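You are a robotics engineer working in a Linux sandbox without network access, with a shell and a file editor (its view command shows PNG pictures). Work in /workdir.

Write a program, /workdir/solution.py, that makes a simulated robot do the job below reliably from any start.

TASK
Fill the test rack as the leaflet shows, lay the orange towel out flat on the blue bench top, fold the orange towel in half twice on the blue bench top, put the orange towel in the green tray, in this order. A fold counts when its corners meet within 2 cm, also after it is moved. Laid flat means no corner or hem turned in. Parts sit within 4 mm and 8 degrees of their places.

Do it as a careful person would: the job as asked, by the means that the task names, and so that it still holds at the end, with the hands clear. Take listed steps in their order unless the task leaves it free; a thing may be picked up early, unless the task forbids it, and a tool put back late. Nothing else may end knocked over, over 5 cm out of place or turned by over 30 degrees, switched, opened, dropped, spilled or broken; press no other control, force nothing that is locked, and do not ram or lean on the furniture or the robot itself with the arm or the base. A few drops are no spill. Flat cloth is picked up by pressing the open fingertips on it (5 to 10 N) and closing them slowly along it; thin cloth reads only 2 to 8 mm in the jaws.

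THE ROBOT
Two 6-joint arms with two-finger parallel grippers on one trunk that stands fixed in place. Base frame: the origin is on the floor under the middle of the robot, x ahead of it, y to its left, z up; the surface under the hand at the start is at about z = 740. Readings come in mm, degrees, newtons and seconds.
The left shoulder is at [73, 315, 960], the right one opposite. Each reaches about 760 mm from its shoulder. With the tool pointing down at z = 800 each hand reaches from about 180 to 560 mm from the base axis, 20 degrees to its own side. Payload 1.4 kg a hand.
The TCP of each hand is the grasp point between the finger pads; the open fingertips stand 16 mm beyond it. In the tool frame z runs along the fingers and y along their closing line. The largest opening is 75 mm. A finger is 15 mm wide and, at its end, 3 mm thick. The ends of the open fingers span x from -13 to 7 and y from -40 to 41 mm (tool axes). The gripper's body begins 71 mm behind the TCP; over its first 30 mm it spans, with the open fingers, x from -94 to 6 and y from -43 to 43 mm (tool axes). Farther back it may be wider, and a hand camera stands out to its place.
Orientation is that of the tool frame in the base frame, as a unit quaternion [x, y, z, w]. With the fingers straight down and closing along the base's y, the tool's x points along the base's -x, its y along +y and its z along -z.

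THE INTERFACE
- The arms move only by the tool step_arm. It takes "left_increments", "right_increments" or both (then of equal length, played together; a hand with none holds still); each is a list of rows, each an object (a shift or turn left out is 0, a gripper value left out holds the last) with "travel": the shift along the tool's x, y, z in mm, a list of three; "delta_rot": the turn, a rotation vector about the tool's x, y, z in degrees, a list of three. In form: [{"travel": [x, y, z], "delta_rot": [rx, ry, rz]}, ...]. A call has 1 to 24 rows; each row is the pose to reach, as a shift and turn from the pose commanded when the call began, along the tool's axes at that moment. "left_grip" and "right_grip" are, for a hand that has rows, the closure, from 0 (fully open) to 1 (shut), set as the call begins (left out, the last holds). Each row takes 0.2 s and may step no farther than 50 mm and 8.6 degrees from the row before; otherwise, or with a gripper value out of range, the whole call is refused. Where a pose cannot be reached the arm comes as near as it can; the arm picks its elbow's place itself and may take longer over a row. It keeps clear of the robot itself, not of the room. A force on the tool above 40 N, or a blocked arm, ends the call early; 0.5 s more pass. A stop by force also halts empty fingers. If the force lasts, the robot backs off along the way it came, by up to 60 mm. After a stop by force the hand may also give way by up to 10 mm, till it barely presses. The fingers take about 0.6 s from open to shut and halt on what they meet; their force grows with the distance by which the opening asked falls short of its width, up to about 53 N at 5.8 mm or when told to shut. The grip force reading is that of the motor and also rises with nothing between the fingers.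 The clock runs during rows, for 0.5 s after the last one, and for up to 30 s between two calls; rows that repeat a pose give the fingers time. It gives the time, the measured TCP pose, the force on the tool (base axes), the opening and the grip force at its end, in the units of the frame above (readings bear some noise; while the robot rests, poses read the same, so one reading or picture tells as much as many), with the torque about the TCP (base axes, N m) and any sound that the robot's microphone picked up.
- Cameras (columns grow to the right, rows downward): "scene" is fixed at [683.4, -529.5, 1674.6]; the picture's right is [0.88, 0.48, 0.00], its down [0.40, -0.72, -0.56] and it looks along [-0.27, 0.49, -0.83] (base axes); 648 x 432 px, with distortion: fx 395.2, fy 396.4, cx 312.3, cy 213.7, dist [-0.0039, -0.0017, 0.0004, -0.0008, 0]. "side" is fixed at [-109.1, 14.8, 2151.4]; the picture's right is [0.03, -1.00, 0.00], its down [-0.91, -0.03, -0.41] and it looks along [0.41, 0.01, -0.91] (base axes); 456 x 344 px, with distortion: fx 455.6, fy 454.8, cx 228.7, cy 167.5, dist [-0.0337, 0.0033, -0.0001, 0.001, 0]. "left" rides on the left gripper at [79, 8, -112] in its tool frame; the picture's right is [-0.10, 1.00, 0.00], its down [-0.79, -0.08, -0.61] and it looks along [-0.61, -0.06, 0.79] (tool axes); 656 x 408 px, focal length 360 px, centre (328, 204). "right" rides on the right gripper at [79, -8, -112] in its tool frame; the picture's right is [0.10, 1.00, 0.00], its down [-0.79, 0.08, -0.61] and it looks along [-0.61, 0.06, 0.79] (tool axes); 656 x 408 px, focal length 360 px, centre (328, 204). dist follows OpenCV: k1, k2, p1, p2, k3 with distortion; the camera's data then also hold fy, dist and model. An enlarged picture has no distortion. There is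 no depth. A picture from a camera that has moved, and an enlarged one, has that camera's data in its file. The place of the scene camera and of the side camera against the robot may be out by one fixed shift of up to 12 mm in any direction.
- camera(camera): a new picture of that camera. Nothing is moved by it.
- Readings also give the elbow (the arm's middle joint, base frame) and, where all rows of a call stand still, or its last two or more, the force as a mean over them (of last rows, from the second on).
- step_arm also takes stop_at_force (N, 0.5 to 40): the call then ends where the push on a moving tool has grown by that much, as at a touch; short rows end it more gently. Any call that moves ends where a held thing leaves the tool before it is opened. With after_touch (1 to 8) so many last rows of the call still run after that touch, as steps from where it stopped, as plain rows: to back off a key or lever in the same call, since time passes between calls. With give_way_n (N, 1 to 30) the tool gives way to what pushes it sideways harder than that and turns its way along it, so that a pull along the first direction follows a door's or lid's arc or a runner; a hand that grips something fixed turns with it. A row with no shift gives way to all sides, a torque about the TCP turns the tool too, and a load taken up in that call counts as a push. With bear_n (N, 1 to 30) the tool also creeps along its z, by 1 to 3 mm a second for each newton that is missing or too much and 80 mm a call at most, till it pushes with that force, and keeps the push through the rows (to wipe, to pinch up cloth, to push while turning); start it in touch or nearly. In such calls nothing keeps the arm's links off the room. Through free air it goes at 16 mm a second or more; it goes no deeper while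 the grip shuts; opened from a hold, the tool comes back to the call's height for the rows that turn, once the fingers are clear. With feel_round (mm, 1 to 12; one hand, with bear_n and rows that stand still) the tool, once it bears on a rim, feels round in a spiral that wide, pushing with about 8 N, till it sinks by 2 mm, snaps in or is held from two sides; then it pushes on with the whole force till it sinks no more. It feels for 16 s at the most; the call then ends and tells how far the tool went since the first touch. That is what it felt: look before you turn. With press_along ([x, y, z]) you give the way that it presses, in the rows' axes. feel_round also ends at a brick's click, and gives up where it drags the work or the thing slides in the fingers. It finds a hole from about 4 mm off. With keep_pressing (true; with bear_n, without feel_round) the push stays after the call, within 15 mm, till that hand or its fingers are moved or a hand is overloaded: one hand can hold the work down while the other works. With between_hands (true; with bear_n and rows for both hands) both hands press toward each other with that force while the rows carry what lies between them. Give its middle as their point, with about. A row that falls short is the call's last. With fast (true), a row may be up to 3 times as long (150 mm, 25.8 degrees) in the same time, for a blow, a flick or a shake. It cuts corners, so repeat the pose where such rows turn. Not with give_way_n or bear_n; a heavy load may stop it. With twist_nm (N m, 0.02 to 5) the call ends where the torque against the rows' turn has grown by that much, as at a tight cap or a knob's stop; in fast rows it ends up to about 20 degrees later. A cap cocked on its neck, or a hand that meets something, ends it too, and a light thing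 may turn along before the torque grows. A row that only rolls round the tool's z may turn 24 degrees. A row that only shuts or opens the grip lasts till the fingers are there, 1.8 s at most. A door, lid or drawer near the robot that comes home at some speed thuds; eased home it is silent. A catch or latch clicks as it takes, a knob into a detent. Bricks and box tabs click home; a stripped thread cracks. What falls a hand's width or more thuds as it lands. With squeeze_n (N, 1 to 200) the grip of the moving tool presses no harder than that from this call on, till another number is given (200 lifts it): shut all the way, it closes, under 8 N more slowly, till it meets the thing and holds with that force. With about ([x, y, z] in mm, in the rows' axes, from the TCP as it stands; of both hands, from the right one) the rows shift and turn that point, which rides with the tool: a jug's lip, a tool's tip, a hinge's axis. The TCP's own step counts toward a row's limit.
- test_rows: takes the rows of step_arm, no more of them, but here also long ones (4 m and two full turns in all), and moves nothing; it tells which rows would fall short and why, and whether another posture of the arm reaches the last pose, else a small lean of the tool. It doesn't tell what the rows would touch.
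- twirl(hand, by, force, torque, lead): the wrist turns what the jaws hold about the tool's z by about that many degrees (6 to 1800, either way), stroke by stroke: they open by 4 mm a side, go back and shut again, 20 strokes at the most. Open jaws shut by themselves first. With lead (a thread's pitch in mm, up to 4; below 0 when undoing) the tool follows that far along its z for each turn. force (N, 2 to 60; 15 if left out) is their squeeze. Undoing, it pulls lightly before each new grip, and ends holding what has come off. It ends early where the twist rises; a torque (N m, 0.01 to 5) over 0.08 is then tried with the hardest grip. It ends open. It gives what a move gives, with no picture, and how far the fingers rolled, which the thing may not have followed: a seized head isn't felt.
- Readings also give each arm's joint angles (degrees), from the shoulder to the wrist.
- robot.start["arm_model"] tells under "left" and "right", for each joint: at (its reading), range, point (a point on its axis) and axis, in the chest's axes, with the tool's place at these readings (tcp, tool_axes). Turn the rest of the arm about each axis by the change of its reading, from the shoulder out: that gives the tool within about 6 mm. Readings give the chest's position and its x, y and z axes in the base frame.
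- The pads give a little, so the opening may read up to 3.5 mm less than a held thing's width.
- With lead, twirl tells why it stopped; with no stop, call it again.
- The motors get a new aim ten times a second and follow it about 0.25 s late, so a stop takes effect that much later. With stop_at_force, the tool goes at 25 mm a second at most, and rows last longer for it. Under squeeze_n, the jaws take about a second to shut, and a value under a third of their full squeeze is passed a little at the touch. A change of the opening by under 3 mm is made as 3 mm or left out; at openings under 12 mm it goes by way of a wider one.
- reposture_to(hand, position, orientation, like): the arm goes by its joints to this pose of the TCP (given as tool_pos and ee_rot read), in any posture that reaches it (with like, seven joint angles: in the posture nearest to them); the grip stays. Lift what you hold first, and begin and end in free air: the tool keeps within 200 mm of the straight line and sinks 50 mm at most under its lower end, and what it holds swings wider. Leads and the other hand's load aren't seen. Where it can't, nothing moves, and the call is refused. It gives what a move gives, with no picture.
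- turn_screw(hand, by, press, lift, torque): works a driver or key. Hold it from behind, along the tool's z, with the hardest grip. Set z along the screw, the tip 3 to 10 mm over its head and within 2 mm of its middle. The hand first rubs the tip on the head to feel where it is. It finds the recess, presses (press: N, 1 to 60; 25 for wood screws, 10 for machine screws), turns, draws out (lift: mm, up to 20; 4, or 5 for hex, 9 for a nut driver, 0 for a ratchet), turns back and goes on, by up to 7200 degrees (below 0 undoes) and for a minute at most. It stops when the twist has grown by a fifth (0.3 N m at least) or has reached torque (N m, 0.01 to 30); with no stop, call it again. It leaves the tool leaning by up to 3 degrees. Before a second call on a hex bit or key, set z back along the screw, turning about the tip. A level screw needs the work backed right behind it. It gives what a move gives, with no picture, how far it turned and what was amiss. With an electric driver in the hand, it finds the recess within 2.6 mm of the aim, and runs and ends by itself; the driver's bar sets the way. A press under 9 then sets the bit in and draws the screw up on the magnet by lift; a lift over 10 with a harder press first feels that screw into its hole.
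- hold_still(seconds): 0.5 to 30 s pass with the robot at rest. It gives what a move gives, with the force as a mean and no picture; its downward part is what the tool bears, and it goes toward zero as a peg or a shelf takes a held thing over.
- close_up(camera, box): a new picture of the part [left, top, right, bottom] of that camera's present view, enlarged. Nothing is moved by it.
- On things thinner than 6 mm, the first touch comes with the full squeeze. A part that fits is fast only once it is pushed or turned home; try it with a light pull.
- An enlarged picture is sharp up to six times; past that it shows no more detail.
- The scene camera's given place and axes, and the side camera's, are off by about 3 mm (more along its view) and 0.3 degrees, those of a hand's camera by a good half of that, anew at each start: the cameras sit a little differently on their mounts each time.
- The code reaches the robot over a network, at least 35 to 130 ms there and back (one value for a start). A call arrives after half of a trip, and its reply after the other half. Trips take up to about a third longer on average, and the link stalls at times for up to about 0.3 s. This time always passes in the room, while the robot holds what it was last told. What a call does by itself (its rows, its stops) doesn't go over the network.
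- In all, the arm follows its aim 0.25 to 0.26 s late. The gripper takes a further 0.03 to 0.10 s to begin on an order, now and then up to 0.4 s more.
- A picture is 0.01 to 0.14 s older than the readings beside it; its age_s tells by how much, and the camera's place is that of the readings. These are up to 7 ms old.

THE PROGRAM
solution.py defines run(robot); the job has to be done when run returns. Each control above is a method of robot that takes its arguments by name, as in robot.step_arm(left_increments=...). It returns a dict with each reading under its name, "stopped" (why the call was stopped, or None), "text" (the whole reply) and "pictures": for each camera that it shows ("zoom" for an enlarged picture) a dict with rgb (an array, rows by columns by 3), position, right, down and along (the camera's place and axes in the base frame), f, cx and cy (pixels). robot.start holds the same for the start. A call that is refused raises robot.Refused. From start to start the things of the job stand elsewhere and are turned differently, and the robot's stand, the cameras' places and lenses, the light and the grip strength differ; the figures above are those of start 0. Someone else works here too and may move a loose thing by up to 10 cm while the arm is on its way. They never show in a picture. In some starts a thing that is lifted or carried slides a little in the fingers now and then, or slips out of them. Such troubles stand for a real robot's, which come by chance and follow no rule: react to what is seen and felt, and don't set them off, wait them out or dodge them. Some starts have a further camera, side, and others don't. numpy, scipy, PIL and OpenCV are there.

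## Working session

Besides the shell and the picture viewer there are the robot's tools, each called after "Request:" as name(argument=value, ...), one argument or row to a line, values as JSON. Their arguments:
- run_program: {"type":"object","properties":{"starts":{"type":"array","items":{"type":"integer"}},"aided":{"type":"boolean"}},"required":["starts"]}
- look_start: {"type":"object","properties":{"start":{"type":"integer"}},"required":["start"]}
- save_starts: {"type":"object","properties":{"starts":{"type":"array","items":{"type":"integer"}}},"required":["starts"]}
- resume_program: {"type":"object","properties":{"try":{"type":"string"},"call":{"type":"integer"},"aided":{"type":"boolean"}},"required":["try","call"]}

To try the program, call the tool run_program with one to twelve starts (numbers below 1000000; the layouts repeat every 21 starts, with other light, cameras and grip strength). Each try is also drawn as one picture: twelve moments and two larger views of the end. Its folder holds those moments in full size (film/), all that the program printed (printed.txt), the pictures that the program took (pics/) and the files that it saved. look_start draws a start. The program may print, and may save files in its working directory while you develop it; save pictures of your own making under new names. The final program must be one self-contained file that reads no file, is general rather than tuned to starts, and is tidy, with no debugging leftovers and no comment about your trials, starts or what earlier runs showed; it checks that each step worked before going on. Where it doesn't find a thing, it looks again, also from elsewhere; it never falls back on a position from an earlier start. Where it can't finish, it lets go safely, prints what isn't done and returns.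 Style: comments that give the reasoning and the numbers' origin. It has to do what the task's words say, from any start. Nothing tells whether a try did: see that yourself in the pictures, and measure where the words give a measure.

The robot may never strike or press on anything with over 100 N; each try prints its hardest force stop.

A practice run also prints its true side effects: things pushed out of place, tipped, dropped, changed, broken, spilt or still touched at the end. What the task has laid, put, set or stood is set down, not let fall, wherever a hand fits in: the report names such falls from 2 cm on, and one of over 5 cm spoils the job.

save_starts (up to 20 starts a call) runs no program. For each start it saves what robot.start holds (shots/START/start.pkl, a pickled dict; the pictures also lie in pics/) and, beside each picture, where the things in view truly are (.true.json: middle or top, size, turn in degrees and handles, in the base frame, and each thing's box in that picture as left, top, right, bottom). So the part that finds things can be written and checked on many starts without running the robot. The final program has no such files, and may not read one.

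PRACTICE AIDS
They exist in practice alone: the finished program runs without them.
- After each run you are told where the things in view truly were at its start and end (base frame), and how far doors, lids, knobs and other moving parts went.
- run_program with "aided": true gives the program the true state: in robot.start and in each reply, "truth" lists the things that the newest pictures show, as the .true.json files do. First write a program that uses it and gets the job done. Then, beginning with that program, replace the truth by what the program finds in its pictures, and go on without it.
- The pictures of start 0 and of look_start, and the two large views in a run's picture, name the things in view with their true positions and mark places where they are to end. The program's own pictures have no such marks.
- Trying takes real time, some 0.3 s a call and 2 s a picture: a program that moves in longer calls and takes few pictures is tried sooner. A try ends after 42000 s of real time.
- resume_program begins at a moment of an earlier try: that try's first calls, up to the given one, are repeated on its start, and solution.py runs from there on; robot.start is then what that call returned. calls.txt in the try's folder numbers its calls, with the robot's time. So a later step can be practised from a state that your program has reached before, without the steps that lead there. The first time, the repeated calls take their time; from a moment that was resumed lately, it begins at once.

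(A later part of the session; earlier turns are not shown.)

```bash
cd /workdir && cat src/00_head.py src/10_vision.py src/20_motion.py
```

```text
"""Fill the test rack, spread the towel, fold it twice and put it in the tray.

Lengths are in mm, angles in degrees, forces in N.  A pose is (position,
rotation matrix) in the base frame.
"""
import copy
import functools
import itertools

import cv2
import numpy as np
from scipy import ndimage
from scipy.optimize import least_squares
from scipy.spatial.transform import Rotation

BENCH_Z = 740.0                     # height of the bench top, from the brief
SIDE = {"left": 1, "right": -1}
OTHER = {"left": "right", "right": "left"}
UP = np.array([0.0, 0.0, 1.0])
DOWN = np.diag([-1.0, 1.0, -1.0])   # fingers down, camera on the robot's side


class Trouble(Exception):
    """A step did not work; the text says what was seen or felt."""


# ---------------------------------------------------------------- geometry

def rot_x(angle):
    c, s = np.cos(np.radians(angle)), np.sin(np.radians(angle))
    return np.array([[1, 0, 0], [0, c, -s], [0, s, c]])


def rot_y(angle):
    c, s = np.cos(np.radians(angle)), np.sin(np.radians(angle))
    return np.array([[c, 0, s], [0, 1, 0], [-s, 0, c]])


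def rot_z(angle):
    c, s = np.cos(np.radians(angle)), np.sin(np.radians(angle))
    return np.array([[c, -s, 0], [s, c, 0], [0, 0, 1]])


def turn(vector):
    """The matrix of a rotation vector."""
    return cv2.Rodrigues(np.radians(np.asarray(vector, float)))[0]


def turn_of(matrix):
    """The rotation vector of a matrix."""
    return Rotation.from_matrix(matrix).as_rotvec(degrees=True)


def norm(vectors):
    return np.linalg.norm(vectors, axis=-1)


def unit(vectors):
    vectors = np.asarray(vectors, float)
    return vectors / np.maximum(norm(vectors), 1e-9)[..., None]


def heading(vector):
    return np.degrees(np.arctan2(vector[1], vector[0]))


def wrap(angle, period=360.0):
    return (angle + period / 2) % period - period / 2


def at_height(point, z):
    return np.array([point[0], point[1], z], float)


def flat(points, z=BENCH_Z):
    """Points of a level plane from their x and y."""
    points = np.asarray(points, float)[..., :2]
    return np.concatenate([points, np.full(points.shape[:-1] + (1,), z)], -1)


def placed(pose, points):
    """Points given in the frame of a pose, in the base frame."""
    return pose[0] + np.asarray(points, float) @ pose[1].T


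def compose(outer, inner):
    return placed(outer, inner[0]), outer[1] @ inner[1]


def inverse(pose):
    return -pose[1].T @ pose[0], pose[1].T


def nudged(pose, change):
    """A pose shifted by change[:3] and turned about its origin by change[3:]."""
    return pose[0] + change[:3], turn(change[3:]) @ pose[1]


def shifted(pose, shift):
    return pose[0] + shift, pose[1]


def blend(first, second, part):
    return (first[0] + part * (second[0] - first[0]),
            turn(part * turn_of(second[1] @ first[1].T)) @ first[1])


def tool_axes(yaw, lean=0.0):
    """Tool axes with a level closing line; the camera looks towards `yaw`,
    and the fingers lean that way by `lean`."""
    return rot_z(yaw) @ rot_y(-lean) @ DOWN


# -------------------------------------------------------------- kinematics
# Link lengths and joint ranges are those of robot.start["arm_model"].  The six
# angles are counted alike for both arms: swing, shoulder, elbow, wrist pitch,
# wrist side tilt, roll.

UPPER_ARM = 264.0
FOREARM = np.array([245.0, 0.0, 60.0])
WRIST = 74.0
HAND = np.array([44.0, 0.0, 166.3])     # wrist centre to TCP, tool axes
# The ranges, less a margin for the joints' offsets and lag; the elbow also
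# keeps off its stretched position at 14 degrees, where it is hard to control.
JOINT_LOW = np.array([-130, -70, 34, -83, -75, -112.0])
JOINT_HIGH = np.array([130, 112, 168, 83, 75, 112.0])


def shoulder(hand):
    return np.array([60.0, 300.0 * SIDE[hand], 960.0])


def chain(hand, q):
    """Shoulder, elbow, wrist pitch axis and wrist centre, and the tool's axes."""
    axes = rot_z(q[0])
    points = [shoulder(hand) + 20 * axes[:, 0]]
    for angle, link in ((q[1], UPPER_ARM * UP), (q[2] - 90, FOREARM), (q[3] - 90, -WRIST * UP)):
        axes = axes @ rot_y(angle)
        points.append(points[-1] + axes @ link)
    return points, axes @ rot_x(q[4]) @ rot_z(q[5]) @ DOWN


def forward(hand, q):
    points, axes = chain(hand, q)
    return points[-1] + axes @ HAND, axes


def joints_for(hand, pose):
    """Joint angles for a pose, elbow up; a pose too far away gives a
    stretched elbow, which within_range refuses."""
    wrist = pose[0] - pose[1] @ HAND - shoulder(hand)
    swing = heading(wrist)
    m = rot_z(-swing) @ pose[1] @ DOWN
    pitch = np.degrees(np.arctan2(m[0, 2], m[2, 2]))
    tilt = np.degrees(np.arcsin(np.clip(-m[1, 2], -1, 1)))
    roll = np.degrees(np.arctan2(m[1, 0], m[1, 1]))
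    out, _, up = [norm(wrist[:2]) - 20, 0, wrist[2]] + WRIST * rot_y(pitch)[:, 2]
    fore = norm(FOREARM)
    cosine = (out ** 2 + up ** 2 - UPPER_ARM ** 2 - fore ** 2) / (2 * UPPER_ARM * fore)
    bend = np.arccos(np.clip(cosine, -1, 1))
    lift = np.degrees(np.arctan2(out, up)
                      - np.arctan2(fore * np.sin(bend), UPPER_ARM + fore * np.cos(bend)))
    elbow = np.degrees(bend + np.arctan2(FOREARM[2], FOREARM[0]))
    return np.array([swing, lift, elbow, pitch + 180 - lift - elbow, tilt, roll])


def within_range(q, margin=0.0):
    return bool(np.all(q > JOINT_LOW + margin) and np.all(q < JOINT_HIGH - margin))


# ---------------------------------------------------------------- pictures

BENCH_TINTS = {}    # the bench's colour in each camera, from its first picture


class Picture:
    """A picture without distortion and the pose of its camera (axes: right,
    down, along)."""

    def __init__(self, camera, data):
        self.camera = camera
        self.focal = np.array([data["f"], data.get("fy", data["f"])], float)
        self.centre = np.array([data["cx"], data["cy"]], float)
        self.rgb = np.ascontiguousarray(data["rgb"], np.uint8)
        if np.any(data.get("dist", 0)):
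            matrix = np.diag([*self.focal, 1.0])
            matrix[:2, 2] = self.centre
            self.rgb = cv2.undistort(self.rgb, matrix, np.asarray(data["dist"], float))
        self.size = np.array(self.rgb.shape[1::-1])
        axes = np.array([data["right"], data["down"], data["along"]], float).T
        self.read_pose = np.array(data["position"], float), turn(turn_of(axes))
        self.pose = self.read_pose
        self.hidden = np.zeros(self.rgb.shape[:2], np.uint8)    # by the hand's own parts

    def project(self, points, pose=None):
        position, axes = pose or self.pose
        local = (np.asarray(points, float) - position) @ axes
        return local[..., :2] / np.maximum(local[..., 2:], 1.0) * self.focal + self.centre

    def rays(self, pixels):
        return flat((np.asarray(pixels, float) - self.centre) / self.focal, 1.0) @ self.pose[1].T

    def on_plane(self, pixels, z=BENCH_Z):
        """Where the pixels' rays meet a level plane (far off if they rise)."""
        rays = self.rays(pixels)
        return self.pose[0] + rays * (z - self.pose[0][2]) / np.minimum(rays[..., 2:], -0.02)

    def shows(self, pixels, margin=2):
        return np.all((pixels >= margin) & (pixels <= self.size - 1 - margin), axis=-1)

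    def sees(self, points):
        """Which of a two-dimensional array of points are in plain view."""
        pixels = self.project(points)
        return self.shows(pixels) & (sample(self.hidden, pixels) == 0)

    def pixel_size(self, point):
        return norm(point - self.pose[0]) / self.focal[0]

    def copy(self):
        twin = copy.copy(self)
        twin.hidden = self.hidden.copy()
        return twin

    def hide(self, points, margin, pose=None):
        """Mark the view as blocked by a convex thing; the margin is in degrees."""
        hull = cv2.convexHull(np.int32(np.clip(self.project(points, pose), -9999, 9999)))
        cv2.fillConvexPoly(self.hidden, hull, 255)
        cv2.polylines(self.hidden, [hull], True, 255, int(2 * self.focal[0] * np.radians(margin)) + 1)

    def smooth(self):
        return cv2.GaussianBlur(self.rgb.astype(np.float32), (0, 0), 0.8)

    def colours(self):
        """Masks of the colours in the scene.  They go by the logarithms of red
        and of blue over green, and of green itself, each against the bench's;
        that takes out the camera's cast and exposure.  The limits lie half way
        between the values measured on the things."""
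        logs = np.log(self.smooth + 4)
        tints = np.dstack([logs[..., 0] - logs[..., 1], logs[..., 2] - logs[..., 1], logs[..., 1]])
        plain = tints[::3, ::3][self.hidden[::3, ::3] == 0]
        if self.camera not in BENCH_TINTS:
            within_reach = flat(grid((250, 650), (-500, 600), 10))
            seen = sample(tints, self.project(within_reach))[self.sees(within_reach)]
            blueness = seen[:, 1] - seen[:, 0]
            BENCH_TINTS[self.camera] = np.median(seen[blueness >= np.percentile(blueness, 60)], 0)
        alike = norm(plain[:, :2] - BENCH_TINTS[self.camera][:2]) < 0.07
        bench = np.median(plain[alike], 0) if alike.mean() > 0.05 else BENCH_TINTS[self.camera]
        red, blue, light = np.moveaxis(tints - bench, -1, 0)
        grey = np.hypot(red - 0.19, blue + 0.12) < 0.17
        masks = {"bench": (np.hypot(red, blue) < 0.1) & (light > -0.6),
                 "blue": blue - red > 0.45,
                 "green": (red < -0.25) & (blue < -0.2),
                 "red": (red > 0.7) & (blue > -0.6),
                 "yellow": (blue < -0.7) & (red > 0) & (red < 0.39),
                 "orange": (blue < -0.6) & (red >= 0.39),
                 "dark": grey & (light < -0.5),
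                 "white": grey & (red - blue > 0.2) & (light > -0.1)}
        return {name: (mask & (self.hidden == 0)).astype(np.float32) for name, mask in masks.items()}


def sample(image, pixels):
    """Values of an image at a two-dimensional array of pixels."""
    pixels = np.clip(pixels, -9, 9999).astype(np.float32)
    return cv2.remap(image, pixels[..., 0], pixels[..., 1], cv2.INTER_LINEAR,
                     borderMode=cv2.BORDER_REPLICATE)


def grid(x_range, y_range, step):
    """The x and y of a map's cells; rows go along x, columns along y."""
    return np.stack(np.meshgrid(np.arange(*x_range, step), np.arange(*y_range, step),
                                indexing="ij"), -1)


def peak_offsets(offsets, strength, score):
    """For each row the offset with the best score, refined by a parabola
    through the strength there, and that strength."""
    rows, best = np.arange(len(score)), score[:, 1:-1].argmax(1) + 1
    before, here, after = (strength[rows, best + k] for k in (-1, 0, 1))
    part = np.clip(0.5 * (before - after) / np.minimum(before - 2 * here + after, -1e-3), -1, 1)
    return offsets[best] + part * (offsets[1] - offsets[0]), here


def robust_fit(errors, start, spread, noise):
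    """Parameters that bring errors(parameters) to zero.  Errors far above the
    median lose their weight; `spread` says how far from zero each parameter is
    expected to lie, against errors of the size `noise`."""
    x = np.array(start, float)
    prior = np.diag((noise / np.asarray(spread, float)) ** 2)
    for _ in range(6):
        e = errors(x)
        slopes = np.stack([(errors(x + 0.01 * d) - e) / 0.01 for d in np.eye(len(x))], 1)
        weight = 1 / (1 + (e / max(3 * np.median(abs(e)), noise)) ** 2) ** 2
        x = x - np.linalg.solve(slopes.T @ (slopes * weight[:, None]) + prior,
                                slopes.T @ (weight * e) + prior @ x)
    return x


# -------------------------------------------------------------- the rack
# Measured in enlarged pictures.  The rack's frame lies in the middle of its
# top; x points from the square holes to the rings, y towards the blue ring.

RACK_HALF = np.array([43.0, 93.0])
RACK_TOP = BENCH_Z + 28
HOLE_DEPTH = 22.0
RINGS = {"blue": (22, 69), "green": (22, 25), "red": (22, -19)}
SQUARES = [(-22, 69), (-22, 25), (-22, -19)]
CUP_HOLE = (0, -68)
RING_RADIUS, SQUARE_HALF, CUP_HOLE_RADIUS = 18.4, 10.85, 17.7


def rack_outline():
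    """Points on the borders of the rack's white top, and the normals that
    lead off the white."""
    points, normals = [], []
    for centre, radius in [(c, RING_RADIUS) for c in RINGS.values()] + [(CUP_HOLE, CUP_HOLE_RADIUS)]:
        for angle in np.arange(0, 360, 11.25):
            out = rot_z(angle)[:2, 0]
            points.append(centre + radius * out)
            normals.append(-out)
    for angle in (0, 90, 180, 270):
        out, along = rot_z(angle)[:2, :2].T
        for centre in SQUARES:
            for u in np.linspace(-8, 8, 6):
                points.append(centre + SQUARE_HALF * out + u * along)
                normals.append(-out)
        half = abs(along) @ RACK_HALF
        for u in np.arange(4 - half, half - 3, 5):
            points.append(out * RACK_HALF + u * along)
            normals.append(out)
    return flat(points, 0), flat(normals, 0)


RACK_POINTS, RACK_NORMALS = rack_outline()


def match_rack(picture, x_range, y_range, yaws, step):
    """Score and pose of the best match of the rack's white top within the
    ranges, with the picture laid onto the plane of that top."""
    size = 2 * int(105 / step) + 1
    reach = step * (size // 2)
    cells = grid((x_range[0] - reach, x_range[1] + reach + step),
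                 (y_range[0] - reach, y_range[1] + reach + step), step)
    pixels = picture.project(flat(cells, RACK_TOP))
    white = picture.rgb.min(2).astype(np.float32)
    blur = 0.4 * step / picture.pixel_size(flat(cells.mean((0, 1)), RACK_TOP))
    plan = sample(cv2.GaussianBlur(white, (0, 0), max(blur, 0.3)), pixels)
    seen = picture.shows(pixels)
    plan[~seen] = np.median(white)
    plan += np.random.default_rng(0).normal(0, 4, plan.shape)   # blank areas must not match
    around = grid((-reach, reach + step / 2), (-reach, reach + step / 2), step)
    best = (-1, None)
    for yaw in yaws:
        local = around @ rot_z(yaw)[:2, :2]
        top = np.all(abs(local) < RACK_HALF, -1)
        for centre in [*RINGS.values(), CUP_HOLE]:
            top &= norm(local - centre) > RING_RADIUS
        for centre in SQUARES:
            top &= abs(local - centre).max(-1) > SQUARE_HALF
        window = np.all(abs(local) < RACK_HALF + 10, -1)
        pattern = np.where(window, top - top[window].mean(), 0).astype(np.float32)
        window = window.astype(np.float32)
        total, squares, product = (cv2.matchTemplate(a, b, cv2.TM_CCORR) for a, b in (
            (plan, window), (plan * plan, window), (plan, pattern)))
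        spread = np.sqrt(np.maximum(squares - total ** 2 / window.sum(), 1.0))
        _, score, _, (column, row) = cv2.minMaxLoc(product / spread / np.linalg.norm(pattern))
        if score > best[0]:
            best = score, (flat(cells[row, column] + reach, RACK_TOP), rot_z(yaw))
    return best


def fit_rack(picture, rack, reaches, spread=(30, 30, 30, 8, 8, 8)):
< truncated lines 374-385 >
...als[:, None])
        fall, offsets = profile[:, :-2] - profile[:, 2:], offsets[1:-1]
        found, strength = peak_offsets(offsets, fall, fall * np.exp(-0.35 * (offsets / reach) ** 2))
        edges = pixels + found[:, None] * normals
        inside = sample(white, (edges - 2.5 * normals)[None])[0]
        good = (strength > 3) & picture.shows(edges, 4) & picture.sees(placed(rack, [RACK_POINTS]))[0]
        if good.sum() < 30:
            return rack, np.zeros(len(good), bool)
        good &= inside > 0.55 * np.percentile(inside[good], 80)     # the hand's shadow dims the white

        def errors(change, rack=rack, edges=edges, normals=normals):
            seen = picture.project(placed(nudged(rack, change), RACK_POINTS))
            return ((seen - edges) * normals).sum(1) / scale

        change = robust_fit(lambda x: errors(x)[good], np.zeros(6), spread, 0.25)
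        good &= abs(errors(change)) < max(0.6, 0.8 / scale)
        rack = nudged(rack, change)
    return rack, good


def find_fingertips(picture, expected):
    """Pixels of the two open fingertips near the expected ones, or None if the
    ground behind them is too dark.  They point up in the picture."""
    tips = []
    for column, row in np.int32(expected):
        patch = picture.rgb[row - 16:row + 24, column - 20:column + 20].max(2).astype(np.float32)
        patch = cv2.resize(cv2.GaussianBlur(patch, (0, 0), 0.7), None, fx=4, fy=4)
        finger, ground = np.percentile(patch[-40:], 15), np.percentile(patch[:32], 5)
        if ground < 1.6 * finger:
            return None
        labels, _ = ndimage.label(patch < 0.4 * np.median(patch[:32]) + 0.6 * finger)
        own = np.bincount(labels[-1], minlength=2)[1:].argmax() + 1
        rows, columns = np.nonzero(labels == own)
        if len(rows) < 500 or rows.min() < 16:
            return None
        end = rows < rows.min() + 14
        if np.ptp(columns[end]) > 48:
            return None
        tips.append([column - 20 + (columns[end].mean() - 1.5) / 4, row - 16 + (rows[end].mean() - 1.5) / 4])
    # Both lie equally far from where they are expected, unless one is something else.
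    return np.array(tips) if np.all(np.ptp(tips - expected, axis=0) < [10, 3]) else None


# ------------------------------------------------------------------ motion

MAX_OPENING = 75.0
ROW_TRAVEL, ROW_TURN = 48.0, 8.3    # just inside the limits of a row
# Friction keeps each joint behind its command by about this much (command
# minus reading); the figures are brought up to date after each free move.
FRICTION_LAG = np.array([0.4, 1.1, 0.7, 0.55, 0.6, 0.7])
# The expected size of an arm's errors: an offset for each joint (the brief's
# 2 to 6 degrees lie in the wrist), the shift and the turn of its camera on the
# mount, and the shift of the TCP in a middle posture ("some millimetres").
ARM_ERRORS = np.array([0.5, 0.7, 0.7, 3, 2.5, 3] + [1.5, 1.2, 2.5] + [0.2] * 3 + [4] * 3)
MIDDLE_POSTURE = np.array([0, 20, 100, 60, 0, 0.0])


def line(start, end, step=40.0):
    """Poses along a straight line, at most `step` apart."""
    count = int(max(norm(end[0] - start[0]) / step,
                    norm(turn_of(end[1] @ start[1].T)) / (step / 6), 1) + 0.999)
    return [blend(start, end, (k + 1) / count) for k in range(count)]


def swing(hand, start, end):
    """Poses between two others by way of the joints, which keeps them within
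    reach; the height changes evenly."""
    first, last = joints_for(hand, start), joints_for(hand, end)
    count = int(max(norm(end[0] - start[0]) / 40, abs(last - first).max() / 7, 1) + 0.999)
    poses = []
    for part in np.arange(1, count + 1) / count:
        point, axes = forward(hand, first + part * (last - first))
        poses.append((at_height(point, start[0][2] + part * (end[0][2] - start[0][2])), axes))
    return poses


def eased(path):
    """The path with its last step slowed.  A sudden stop throws the soft
    joints on by a few millimetres, and friction holds them there."""
    return path[:-1] + [blend(path[-2], path[-1], part) for part in (0.5, 0.8, 0.95, 1, 1)]


class Arm:
    """What an arm was told, what it reads, and how far its readings are out.

    `aim` is the pose last commanded, in the robot's own terms.  `goal` and
    `pose` are where the hand should be and is, in the room.
    """

    def __init__(self, hand, start):
        self.hand = hand
        self.set_errors(np.zeros(len(ARM_ERRORS)))
        self.lag = np.array([-FRICTION_LAG, 0 * FRICTION_LAG, FRICTION_LAG])
        self.way = np.zeros(6, int)     # how each joint last turned: -1, 0 or 1
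        self.held = None                # an item, with its pose in the tool frame
        self.take(start)
        self.target = self.read
        self.aim = forward(hand, self.read)
        self.view = Picture(hand, start["pictures"][hand])      # stands for any whole picture
        self.mount = compose(inverse(self.aim), self.view.read_pose)
        hide_hand(self.view, self)

    def take(self, reply):
        axes = Rotation.from_quat(reply[f"{self.hand}_ee_rot"]).as_matrix()
        self.read = joints_for(self.hand, (np.array(reply[f"{self.hand}_tool_pos"]), axes))
        self.width = reply[f"{self.hand}_grip_width"]
        self.force = np.array(reply[f"{self.hand}_ft_force"])

    def set_errors(self, errors):
        self.errors = errors
        self.shift = (errors[12:] + forward(self.hand, MIDDLE_POSTURE)[0]
                      - forward(self.hand, MIDDLE_POSTURE + errors[:6])[0])

    def true_pose(self, read):
        return shifted(forward(self.hand, read + self.errors[:6]), self.shift)

    def reading_for(self, pose):
        return joints_for(self.hand, shifted(pose, -self.shift)) - self.errors[:6]

    def reading_at(self, picture):
        return joints_for(self.hand, compose(picture.read_pose, inverse(self.mount)))

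    @property
    def true_mount(self):
        return nudged(self.mount, self.errors[6:12])

    @property
    def pose(self):
        return self.true_pose(self.read)

    @property
    def goal(self):
        return self.true_pose(self.target)

    def reaches(self, pose, margin=0.0):
        return within_range(self.reading_for(pose), margin)

    def lead(self, target):
        """The aim that brings the joints to `target`: each is led by its lag."""
        moving = abs(target - self.target) > 0.03
        self.way = np.where(moving, np.sign(target - self.target), self.way).astype(int)
        self.target = target
        return forward(self.hand, target + self.lag[self.way + 1, range(6)])

    def rebase(self):
        """Count the next move from where the joints are, not where they should be."""
        self.target, self.way = self.read, 0 * self.way

    def learn_lag(self, before):
        """A joint that has just turned freely shows its lag in that direction."""
        lag = joints_for(self.hand, self.aim) - self.read
        for joint in np.nonzero((self.read - before) * self.way > 0.25)[0]:
            if abs(lag[joint]) < 2 * FRICTION_LAG[joint] + 0.3:
                known = self.lag[self.way[joint] + 1]
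                known[joint] += 0.35 * (lag[joint] - known[joint])


class Rig:
    """The robot's controls in terms of true poses."""

    def __init__(self, robot):
        self.robot = robot
        self.arms = {hand: Arm(hand, robot.start) for hand in SIDE}
        self.fixed = {name: Picture(name, data) for name, data in robot.start["pictures"].items()
                      if name not in SIDE}
        self.fixed_errors = {name: np.zeros(6) for name in self.fixed}
        self.reply = robot.start

    def take(self, reply):
        self.reply = reply
        for arm in self.arms.values():
            arm.take(reply)

    def jump(self, hand, pose):
        """Go to a pose by the joints.  This also makes the aim known again
        after a call that has changed it by itself."""
        arm = self.arms[hand]
        arm.rebase()
        aim = arm.lead(arm.reading_for(pose))
        q, side = joints_for(hand, aim).tolist(), SIDE[hand]
        self.take(self.robot.reposture_to(
            hand=hand, position=aim[0].tolist(),
            orientation=Rotation.from_matrix(aim[1]).as_quat().tolist(),
            like=[-side * q[0], q[1], 0, q[2], q[3], 90 + side * q[4], side * q[5]]))
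        arm.aim = aim

    def play(self, paths, free=True, **options):
        """Take the hands along their lists of poses, all in the same time.
        `free` says that they touch nothing on the way."""
        count = max(len(path) for path in paths.values())
        arms = [self.arms[hand] for hand in paths]
        rows = [[arm.aim for arm in arms]]
        for k in range(count):
            aims = [arm.lead(arm.reading_for(path[min(k, len(path) - 1)]))
                    for arm, path in zip(arms, paths.values())]
            pairs = list(zip(rows[-1], aims))
            parts = int(max(max(norm(b[0] - a[0]) / ROW_TRAVEL,
                                norm(turn_of(b[1] @ a[1].T)) / ROW_TURN) for a, b in pairs)) + 1
            rows += [[blend(a, b, (n + 1) / parts) for a, b in pairs] for n in range(parts)]
        before = [arm.read for arm in arms]
        for first in range(1, len(rows), 24):
            self.send(arms, rows[first:first + 24], options)
        if free:
            for arm, read in zip(arms, before):
                arm.learn_lag(read)

    def send(self, arms, rows, options):
        increments = {}
        for arm, aims in zip(arms, zip(*rows)):
            steps = [compose(inverse(arm.aim), aim) for aim in aims]
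            increments[f"{arm.hand}_increments"] = [
                {"travel": shift.tolist(), "delta_rot": turn_of(axes).tolist()} for shift, axes in steps]
            arm.aim = aims[-1]
        self.take(self.robot.step_arm(**increments, **options))
        if (self.reply["stopped"] and "bear_n" not in options) or "out of reach" in self.reply["text"]:
            for arm in arms:
                arm.target, arm.aim = arm.read, forward(arm.hand, arm.read)
            raise Trouble(f"a move ended early: {self.reply['stopped'] or 'out of reach'}")

    def move(self, hand, *poses, step=40.0, **options):
        """Go through the poses along straight lines."""
        path = [self.arms[hand].goal]
        for pose in poses:
            path += line(path[-1], pose, step)
        self.play({hand: eased(path)[1:]}, **options)

    def grip(self, hands, opening, rows=1, **options):
        grips = {f"{hand}_grip": 1 - opening / MAX_OPENING for hand in hands}
        self.play({hand: [self.arms[hand].goal] * rows for hand in hands}, False, **grips, **options)

    def place_picture(self, picture):
        if picture.camera in SIDE:
            arm = self.arms[picture.camera]
            picture.pose = compose(arm.true_pose(arm.reading_at(picture)), arm.true_mount)
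            if not picture.hidden.any():
                hide_hand(picture, arm)
        else:
            picture.pose = nudged(picture.read_pose, self.fixed_errors[picture.camera])
        return picture

    def look(self, camera, points=None):
        """A new picture with its camera's true pose, enlarged to the given
        points if they fill only a part of it."""
        if points is not None:
            if camera in SIDE:
                arm = self.arms[camera]
                whole, arm.view.pose = arm.view, compose(arm.pose, arm.true_mount)
            else:
                whole = self.place_picture(self.fixed[camera])
            pixels = whole.project(points)
            size = np.maximum(np.ptp(pixels, axis=0), whole.size / 6)
            size = whole.size * min((size / whole.size).max(), 1)
            corner = np.clip((pixels.min(0) + pixels.max(0) - size) / 2, 0, whole.size - size)
            if size[0] < 0.9 * whole.size[0]:
                reply = self.robot.close_up(camera=camera, box=[int(v) for v in (*corner, *(corner + size))])
                return self.place_picture(Picture(camera, reply["pictures"]["zoom"]))
        return self.place_picture(Picture(camera, self.robot.camera(camera=camera)["pictures"][camera]))


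# --------------------------------------------------------------- clearance

# The robot's own parts, as far as test_rows keeps the hands off them.
CHEST = np.array([[-75, -445, 815], [160, 445, 860]])   # the plate that carries the arms
SHOULDER_RADIUS, SHOULDER_TOP = 70.0, 1040.0


def finger_points(opening, side):
    """Points all over a finger, in the tool frame.  It is a wedge that grows
    from the tip, as given in the brief, to the gripper's body."""
    return np.array([(x, side * (opening / 2 + thick * (3 + 26 * part)), 16 - 87 * part)
                     for part in np.linspace(0, 1, 9)
                     for x in np.linspace(-13 - 81 * part, 7, 3 + int(8 * part))
                     for thick in (0, 1)])


@functools.cache
def hand_points(opening):
    """Points all over a hand: the fingers, the body, the camera on its stalk."""
    body = [(x, y, z) for x in (-94, -60, -25, 6) for y in (-43, 0, 43) for z in (-71, -120, -170)]
    camera = [(x, y, z) for x in (35, 62, 96) for y in (-24, 24) for z in (-95, -130)]
    return np.concatenate([finger_points(opening, -1), finger_points(opening, 1), body, camera])


def hide_hand(picture, arm):
    """Mark where a hand's camera sees its own fingers and their rail."""
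    rail = [(x, y, z) for x in (-94, 10) for y in (-62, 62) for z in (-58, -110)]
    for points in (finger_points(arm.width, -1), finger_points(arm.width, 1), rail):
        picture.hide(points, 0.9, arm.true_mount)


def box_distance(points, box):
    return norm(np.maximum(np.maximum(box[0] - points, points - box[1]), 0))


def column_distance(points, radius, top, square=False):
    """Distance to an upright column whose axis passes through the origin."""
    beside = np.maximum(abs(points[:, :2]) - radius, 0) if square else points[:, :2]
    beside = np.maximum(norm(beside) - (0 if square else radius), 0)
    return np.hypot(beside, np.maximum(points[:, 2] - top, 0))


def body_distance(hand, points):
    return np.minimum(box_distance(points, CHEST), column_distance(
        points - flat(shoulder(hand), 0), SHOULDER_RADIUS, SHOULDER_TOP))


def arm_balls(hand, pose):
    """Middles and radii of balls that cover an arm and its hand."""
    joints = np.array(chain(hand, joints_for(hand, pose))[0])
    links = np.concatenate([np.linspace(a, b, count) for a, b, count in zip(joints, joints[1:], (4, 6, 3))])
    hand = np.array([(0, 0, 0, 20), (-20, 0, -40, 42), (-25, 0, -95, 55), (-62, 0, -95, 55), (79, 0, -112, 28)])
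    return np.concatenate([links, placed(pose, hand[:, :3])]), np.append(np.full(len(links), 48), hand[:, 3])


def arms_apart(poses):
    """The gap between the arms when the hands have these poses."""
    (left, left_radii), (right, right_radii) = (arm_balls(hand, poses[hand]) for hand in SIDE)
    return (norm(left[:, None] - right) - left_radii[:, None] - right_radii).min()
```

```bash
cd /workdir && cat src/30_calibrate.py src/50_bench.py
```

```text
# ------------------------------------------------------------- calibration
# The rack is flat, finely marked and of known height, so each picture of it
# tells where the camera was.  A few such pictures give the errors of both arms
# and of the fixed cameras, all against the same rack.

FINGERTIPS = np.array([[6.6, -39, 13.2], [6.6, 39, 13.2]])  # as the camera sees them, open
FIXED_ERRORS = np.array([8.0] * 3 + [0.3] * 3)              # from the brief
JOINT_PLAY = np.array([0.1, 0.1, 0.15, 0.2, 0.2, 0.2])      # what the offsets leave unexplained


class Sighting:
    """Points of the rack and the pixels at which a picture shows them."""

    def __init__(self, picture, rack, good):
        self.picture = picture
        self.points = RACK_POINTS[good][::good.sum() // 12]
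        self.pixels = picture.project(placed(rack, self.points))


def sight_rack(picture, rack):
    """A sighting of the rack near the given pose, or None.  The camera's aim
    is less sure than its place, so the camera is turned towards the match."""
    for reach, yaws, step in ((170, (-6, 0, 6), 4), (55, (-6, -3, 0, 3, 6), 2.5)):
        ranges = rack[0][:2, None] + [-reach, reach]
        score, found = match_rack(picture, *ranges, heading(rack[1][:, 0]) + np.array(yaws), step)
        rays = unit([found[0] - picture.pose[0], rack[0] - picture.pose[0]])
        picture.pose = picture.pose[0], turn(np.degrees(np.cross(*rays))) @ picture.pose[1]
    fit, good = fit_rack(picture, (rack[0], found[1]), (7, 4, 2, 1.2))
    return Sighting(picture, fit, good) if score > 0.5 and good.mean() > 0.6 else None


def calibrate(rig, rack, sightings, fingertips):
    """Set the errors of arms and cameras that explain the sightings and the
    fingertips' pixels best; returns the rack's pose."""
    spreads = ([[20, 20, 5]] + [ARM_ERRORS] * 2 + [FIXED_ERRORS] * len(rig.fixed)
               + [JOINT_PLAY] * len(sightings))
    cuts = np.cumsum([len(spread) for spread in spreads])
    readings = [rig.arms[s.picture.camera].reading_at(s.picture) if s.picture.camera in SIDE else None
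                for s in sightings]

    def apply(x):
        (dx, dy, yaw), *parts = np.split(x, cuts[:-1])
        for arm in rig.arms.values():
            arm.set_errors(parts.pop(0))
        for name in rig.fixed:
            rig.fixed_errors[name] = parts.pop(0)
        return nudged(rack, np.array([dx, dy, 0, 0, 0, yaw])), parts

    def errors(x):
        moved, plays = apply(x)
        misses = []
        for sighting, reading, play in zip(sightings, readings, plays):
            picture = sighting.picture
            if reading is None:
                pose = nudged(picture.read_pose, rig.fixed_errors[picture.camera])
            else:
                arm = rig.arms[picture.camera]
                pose = compose(arm.true_pose(reading + play), arm.true_mount)
            misses.append(picture.project(placed(moved, sighting.points), pose) - sighting.pixels)
        for picture, pixels in fingertips:
            misses.append(picture.project(FINGERTIPS, rig.arms[picture.camera].true_mount) - pixels)
        return np.concatenate([np.concatenate(misses).ravel() / 0.5, x / np.concatenate(spreads)])

    return apply(least_squares(errors, np.zeros(cuts[-1]), method="lm", ftol=1e-3).x)[0]


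# ---------------------------------------------------------------- the bench

CELL = 5.0
CELLS = grid((100, 1100), (-750, 950), CELL)    # the map covers more than the arms reach
PARKED = {hand: (np.array([230.0, 560 * side, 1000]), tool_axes(55 * side)) for hand, side in SIDE.items()}
RACK_BOX = np.array([[*-RACK_HALF, BENCH_Z - RACK_TOP], [*RACK_HALF, 0]])
RACK_CORNERS = flat(RACK_HALF * [(-1, -1), (-1, 1), (1, 1), (1, -1)], 0)
TRAY_TOP = BENCH_Z + 30
LEAFLET_HEIGHT, LEAFLET_SLOPE = 275.0, 0.2   # it stands like a tent, its front leaning back


def cell_of(points):
    index = np.rint((np.asarray(points)[..., :2] - CELLS[0, 0]) / CELL).astype(int)
    return tuple(np.moveaxis(np.clip(index, 0, np.array(CELLS.shape[:2]) - 1), -1, 0))


def largest_patch(mask):
    labels, count = ndimage.label(mask)
    return labels == np.bincount(labels.ravel(), minlength=2)[1:].argmax() + 1


def on_map(picture, colour, z=BENCH_Z):
    """The cells at which a picture shows this colour, at the height z."""
    points = flat(CELLS, z)
    return (sample(picture.colours[colour], picture.project(points)) > 0.5) & picture.sees(points)


@functools.cache
def viewpoints(hand):
    """Poses above the bench from which a hand may look at it."""
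    poses = [(at_height(shoulder(hand) + radius * rot_z(swing_angle)[:, 0], z), tool_axes(swing_angle + roll, lean))
             for swing_angle in SIDE[hand] * np.arange(-70, 51, 12) for radius in (230, 300, 370, 440, 510)
             for z in (900, 960, 1020, 1090) for roll in range(-90, 91, 30) for lean in (0, 15, 30, 45)]
    poses = [pose for pose in poses if within_range(joints_for(hand, pose), 6) and joints_for(hand, pose)[1] > -25]
    return np.array([pose[0] for pose in poses]), np.array([pose[1] for pose in poses])


class Bench:
    """What is known of the things on the bench, and moves that keep off them."""

    def __init__(self, rig):
        self.rig = rig
        self.rack = None
        self.items = []         # standing loose
        self.racked = {}        # by their holes, with their poses in the rack's frame
        self.tray = None        # as a box
        # The pose of the middle of the leaflet's front foot, and half its width.
        # Until the far part of the bench has been seen, all of it counts as taken.
        self.leaflet = (np.array([570, 0, BENCH_Z]), np.eye(3)), 900
        self.blue, self.green, self.towel = np.zeros((3,) + CELLS.shape[:2], bool)

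    # -- looking

    @property
    def top(self):
        """The cells of the bench top: the hull of the blue that has been seen."""
        cells = np.argwhere(largest_patch(ndimage.binary_opening(self.blue, iterations=3)))
        top = np.zeros(self.blue.shape, np.uint8)
        return cv2.fillConvexPoly(top, cv2.convexHull(np.int32(cells[:, ::-1])), 1) > 0

    def note_furniture(self, picture):
        """Add a picture to the maps of the bench, the tray and the towel."""
        self.blue |= on_map(picture, "bench")
        self.green |= on_map(picture, "green", BENCH_Z + 3) & on_map(picture, "green", TRAY_TOP - 3)
        self.towel = (self.towel | on_map(picture, "orange")) & ~on_map(picture, "bench")
        if self.green.sum() * CELL ** 2 > 10000:
            cells = CELLS[largest_patch(self.green)]
            self.tray = np.array([flat(cells.min(0) - CELL), flat(cells.max(0) + CELL, TRAY_TOP)])

    def place_leaflet(self):
        """The leaflet stands on the largest part of the top that no picture shows bare."""
        covered = self.top & ~ndimage.binary_opening(self.blue) & ~ndimage.binary_dilation(self.towel | self.green)
        covered = largest_patch(ndimage.binary_opening(covered & (CELLS[..., 0] > 450), iterations=5))
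        if covered.any():
            front = CELLS[covered.argmax(0), range(covered.shape[1])][covered.any(0)]
            axes = rot_z(-np.degrees(np.arctan(np.median(np.divide(*(front[10:] - front[:-10]).T)))))
            local = flat(CELLS[covered]) @ axes
            foot = local[local[:, 0] < local[:, 0].min() + 100]
            low, high = foot.min(0) - CELL, foot.max(0) + CELL
            self.leaflet = (axes @ [low[0], (low[1] + high[1]) / 2, BENCH_Z], axes), (high[1] - low[1]) / 2 + 10

    def leaflet_distance(self, points):
        local = placed(inverse(self.leaflet[0]), points)
        local[..., 0] -= LEAFLET_SLOPE * np.maximum(local[..., 2], 0)
        return box_distance(local, np.array([[0, -self.leaflet[1], -99], [999, self.leaflet[1], LEAFLET_HEIGHT]]))

    def note_items(self, picture):
        """Bring the list of loose items up to date; returns those in this picture."""
        near = (norm(flat(CELLS) - picture.pose[0]) < 2.0 * (picture.pose[0][2] - BENCH_Z)) & picture.sees(flat(CELLS, 775))
        near &= ndimage.binary_dilation(self.top, iterations=2)
        if not near.any():
            return []
        found = find_items(picture, grid(*zip(CELLS[near].min(0), CELLS[near].max(0) + CELL), 2.5))
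        found = [item for item in found if near[cell_of(item.place)]
                 and box_distance(placed(inverse(self.rack), item.place), RACK_BOX) > 5]

        def stale(old):
            axis = old.place + np.outer([0.5, 0.9], old.kind.height * UP)
            gone = (sample(picture.colours["bench"], picture.project([axis])) > 0.5) & picture.sees(axis[None])
            return gone.all() or any(norm(new.place - old.place) < 18 or old.kind is new.kind is not VIAL
                                     for new in found)

        self.items = [old for old in self.items if not stale(old)] + found
        return found

    def views(self, hand, points, farthest, flattest):
        """For each of the hand's viewpoints, which of the points it shows from
        no farther than `farthest` and no flatter than the angle `flattest`."""
        arm, (places, axes) = self.rig.arms[hand], viewpoints(hand)
        rays = points - (places + axes @ arm.true_mount[0])[:, None]
        pixels = arm.view.project(rays @ (axes @ arm.true_mount[1]), (np.zeros(3), np.eye(3)))
        return (arm.view.shows(pixels, 15) & (sample(arm.view.hidden, pixels) == 0) & (norm(rays) < farthest)
                & (-unit(rays)[..., 2] > np.sin(np.radians(flattest))))

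    def go_to_view(self, hand, scores):
        """Go to the best of the hand's viewpoints that is clear; returns its number."""
        places, axes = viewpoints(hand)
        for best in np.argsort(-scores)[:min(400, (scores > 0).sum())]:
            pose = places[best], axes[best]
            if self.rig.arms[hand].reaches(pose, 2) and self.room(hand, pose) > 35:
                self.travel(hand, pose, MAX_OPENING)
                return best
        return None

    def survey(self, hand, done):
        """Look over the part of the bench within the hand's reach, view by
        view, until done() or all has been seen."""
        within = (norm(CELLS - shoulder(hand)[:2]) < 640) & (CELLS[..., 1] * SIDE[hand] > -60)
        points = flat(CELLS[::6, ::6][(self.top & within)[::6, ::6]], BENCH_Z + 30)
        seen, wanted = self.views(hand, points, 560, 42), np.ones(len(points))
        for _ in range(8):
            distance = norm(viewpoints(hand)[0] - self.rig.arms[hand].goal[0])
            best = self.go_to_view(hand, seen @ wanted - 1.5 - distance / 100)
            if best is None:
                return
            picture = self.rig.look(hand)
            note("survey")  # DEV
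            self.note_furniture(picture)
            self.note_items(picture)
            if done():
                return
            wanted[seen[best]] *= 0.15      # a thing at the picture's border may have been missed

    def find(self, kind):
        """The items of a kind, nearest the rack first; they are searched for if none is known."""
        def known():
            return [item for item in self.items if item.kind is kind]

        for hand in ("left", "right", "left"):
            if not known():
                self.park(OTHER[hand])
                self.survey(hand, known)
        if not known():
            raise Trouble(f"no {kind.name} is to be seen")
        return sorted(known(), key=lambda item: norm(item.place - self.rack[0]))

    def see_rack(self, picture, rack=None):
        """The rack's pose as a hand's picture shows it, or None if it is not
        about where it is expected."""
        rack, view, held = rack or self.rack, picture.copy(), self.rig.arms[picture.camera].held
        frames = [(rack, item) for item in self.racked.values()]
        for frame, item in frames + ([] if held is None else [(self.rig.arms[picture.camera].pose, held)]):
            for part in item.kind.parts:
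                view.hide(placed(compose(frame, item.pose), part), 0.5)
        rack, good = fit_rack(view, rack, (6, 3, 1.2), (6, 6, 2, 0.4, 0.4, 1))
        seen = view.sees(placed(rack, [RACK_POINTS])).sum()
        say("  rack", good.sum(), seen, rack[0] - self.rack[0])  # DEV
        return rack if good.sum() > max(25, 0.45 * seen) else None

    def shows_home(self, picture, rack, hole):
        """Whether the picture shows the top of a racked item where it belongs,
        by its outline and its colour; over an empty hole each is half right at most."""
        kind, pose = self.racked[hole].kind, compose(rack, self.racked[hole].pose)
        pose, quality = fit_item(picture, kind.top, pose, [1.5, 1.5, 0.5, 0, 0, 0], (3, 2, 1))
        colour, (marks, _) = next(iter(kind.marks.items()))
        marks = placed((pose[0], rot_z(heading(picture.pose[0] - pose[0]))), [m for m in marks if m[2] > 30])
        marked = sample(picture.colours[colour], picture.project([marks])).mean()
        say("racked", kind.name, round(quality, 2), round(marked, 2))  # DEV
        return quality + 0.5 * marked > 0.88

    def review_rack(self):
        """Look at the rack from above, since it may have been moved, and strike
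        off the items that two pictures do not show home in it."""
        self.park("left")
        around = placed(self.rack, np.concatenate([RACK_CORNERS * size for size in ([1, 1, 1], [3.5, 1, 1], [1, 2.1, 1])]))
        shown = self.views("right", around, 600, 45).sum(1).astype(float)
        doubted, looks = list(self.racked), 0
        for _ in range(5):
            best = self.go_to_view("right", shown)
            if best is None:
                break
            shown[norm(viewpoints("right")[0] - viewpoints("right")[0][best]) < 80] = 0
            picture = self.rig.look("right")
            note("review")  # DEV
            guess = self.rack
            for reach, turn_reach, step in ((130, 40, 4), (15, 6, 2)):
                _, guess = match_rack(picture, *(guess[0][:2, None] + [-reach, reach]),
                                      heading(guess[1][:, 0]) + np.linspace(-turn_reach, turn_reach, 11), step)
            rack = self.see_rack(picture, guess)
            if rack is not None:
                self.rack = flat(rack[0], RACK_TOP), rot_z(heading(rack[1][:, 0]))
                self.note_furniture(picture)
                self.note_items(picture)
                doubted, looks = [hole for hole in doubted if not self.shows_home(picture, rack, hole)], looks + 1
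                if not doubted or looks == 2:
                    self.racked = {hole: item for hole, item in self.racked.items() if hole not in doubted}
                    return
        raise Trouble("the rack is not to be seen")

    # -- moving

    def distance(self, points, skip=None):
        """How near the points come to the things on the bench."""
        near = [self.leaflet_distance(points)]
        if self.tray is not None:
            near.append(box_distance(points, self.tray))
        if self.rack is not None:
            in_rack = placed(inverse(self.rack), points)
            near += [box_distance(in_rack, RACK_BOX) + 15] + [item.distance(in_rack) for item in self.racked.values()]
        near += [item.distance(points) for item in self.items
                 if item is not skip and norm(item.place[:2] - points[0, :2]) < 250]
        return np.min(near)

    def room(self, hand, pose, opening=MAX_OPENING, skip=None):
        """The hand's distance from all that it must not touch.  The robot
        keeps it off its own body by the readings, so these count too."""
        points = hand_points(opening)
        as_read = placed(forward(hand, self.rig.arms[hand].reading_for(pose)), points)
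        points = placed(pose, points)
        return min(self.distance(points, skip), points[:, 2].min() - BENCH_Z + 10,
                   body_distance(hand, np.concatenate([points, as_read])).min() - 8,
                   arms_apart({hand: pose, OTHER[hand]: self.rig.arms[OTHER[hand]].goal}) - 10)

    def travel(self, hand, goal, opening=None):
        """Go up, across and down to the goal, as low as keeps the hand and its
        item well clear of things; what slips out then has not far to fall."""
        arm = self.rig.arms[hand]
        start, width = arm.goal, round(max(arm.width, opening or 0))
        heap = BENCH_Z + 80 * ndimage.binary_dilation(self.towel & self.top, iterations=3) if self.blue.any() else None

        load = [] if arm.held is None else [placed(arm.held.pose, arm.held.kind.parts[0])]

        def room(pose):
            points = placed(pose, np.concatenate(load + [hand_points(width)]))
            above = np.inf if heap is None else (points[:, 2] - heap[cell_of(points)]).min() + 8
            return min(self.room(hand, pose, width), self.distance(points), above)

        best = -np.inf, None
        for floor in np.arange(min(start[0][2], goal[0][2]), 1031, 15):
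            ends = [(at_height(point, max(point[2], floor)), axes) for point, axes in (start, goal)]
            across = [ends[0]] + swing(hand, *ends)
            dense = [blend(a, b, part) for a, b in zip(across, across[1:]) for part in (0.33, 0.67, 1)]
            least = min(map(room, dense)) if all(arm.reaches(pose, -4) for pose in across) else -1
            if least > best[0] + 1:
                best = least, across
            if least > 20:
                break
        path = [start]
        for pose in best[1] + [goal]:
            if norm(pose[0] - path[-1][0]) + norm(turn_of(pose[1] @ path[-1][1].T)) > 0.01:
                path += line(path[-1], pose, 48)
        grip = {} if opening is None else {f"{hand}_grip": 1 - opening / MAX_OPENING}
        self.rig.play({hand: eased(path)[1:] if len(path) > 1 else path}, **grip)

    def park(self, hand):
        if norm(self.rig.arms[hand].goal[0] - PARKED[hand][0]) > 40:
            self.travel(hand, PARKED[hand])

    # -- getting ready

    def find_rack(self):
        """Look for the rack with the fixed cameras, then with the hands."""
        def pictures():
            yield from map(self.rig.look, self.rig.fixed)
            for hand, y in (("right", -450), ("right", -150), ("left", 150), ("left", 450)):
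                self.park(OTHER[hand])
                for lean in (0, 20):
                    self.travel(hand, (np.array([330.0, y, 1020]), tool_axes(0, lean)))
                    yield self.rig.look(hand)

        for picture in pictures():
            _, rack = match_rack(picture, (180, 700), (-650, 650), range(0, 360, 12), 5)
            closer = self.rig.look(picture.camera, placed(rack, RACK_CORNERS * 2))
            for turned in (0, 180):     # from afar its two ends look much alike
                guess = rack[0], rot_z(turned) @ rack[1]
                score, guess = match_rack(closer, *(rack[0][:2, None] + [-30, 30]),
                                          heading(guess[1][:, 0]) + np.arange(-9, 10, 3), 2.5)
                if score > 0.6:
                    return guess
        raise Trouble("the rack is nowhere to be seen")

    def get_ready(self):
        """Find the rack, calibrate on it and map the bench."""
        rig = self.rig
        for hand in SIDE:
            rig.jump(hand, PARKED[hand])
        self.rack = self.find_rack()
        sightings, fingertips, pictures = [], [], []

        def keep(picture):
            pictures.append(picture)
            if picture.camera in SIDE:
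                tips = find_fingertips(picture, picture.project(FINGERTIPS, rig.arms[picture.camera].mount))
                fingertips.extend([] if tips is None else [(picture, tips)])

        def sight(camera):
            whole = rig.look(camera)
            keep(whole)
            small = whole.pixel_size(self.rack[0]) > 1.2
            sighting = sight_rack(rig.look(camera, placed(self.rack, RACK_CORNERS * [3, 1.8, 0])) if small else whole,
                                  self.rack)
            note("rack", ok=sighting is not None)  # DEV
            if sighting is not None:
                sightings.append(sighting)
                self.rack = calibrate(rig, self.rack, sightings, fingertips)
            return sighting is not None

        for hand in SIDE:
            keep(Picture(hand, rig.robot.start["pictures"][hand]))
        for camera in rig.fixed:
            sight(camera)
        for hand in ("right", "left"):
            self.park(OTHER[hand])
            shown = self.views(hand, placed(self.rack, RACK_CORNERS * 1.1), 680, 27).all(1)
            postures = np.array([joints_for(hand, pose) for pose in zip(*viewpoints(hand))])
            # Postures far apart tell the joints' offsets from each other.
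            novelty, count = 1000 - norm(viewpoints(hand)[0] - self.rack[0]), 0
            for _ in range(8):
                best = self.go_to_view(hand, shown * novelty)
                count += best is not None and sight(hand)
                if best is None or count == 4:
                    break
                novelty = np.minimum(novelty, norm((postures - postures[best]) * [1, 1, 1, 1, 1, 0.6]))
            if count < 2:
                raise Trouble(f"the {hand} hand's camera does not make out the rack")
            if not any(picture.camera == hand for picture, _ in fingertips):
                # They stand out against the bare bench beside the rack.
                self.travel(hand, (flat(self.rack[0] + [0, 160, 0], BENCH_Z + 150), tool_axes(-30 * SIDE[hand])))
                keep(rig.look(hand))
                self.rack = calibrate(rig, self.rack, sightings, fingertips)
        for picture in pictures[len(SIDE):] + pictures[:len(SIDE)]:
            self.note_furniture(rig.place_picture(picture))
```

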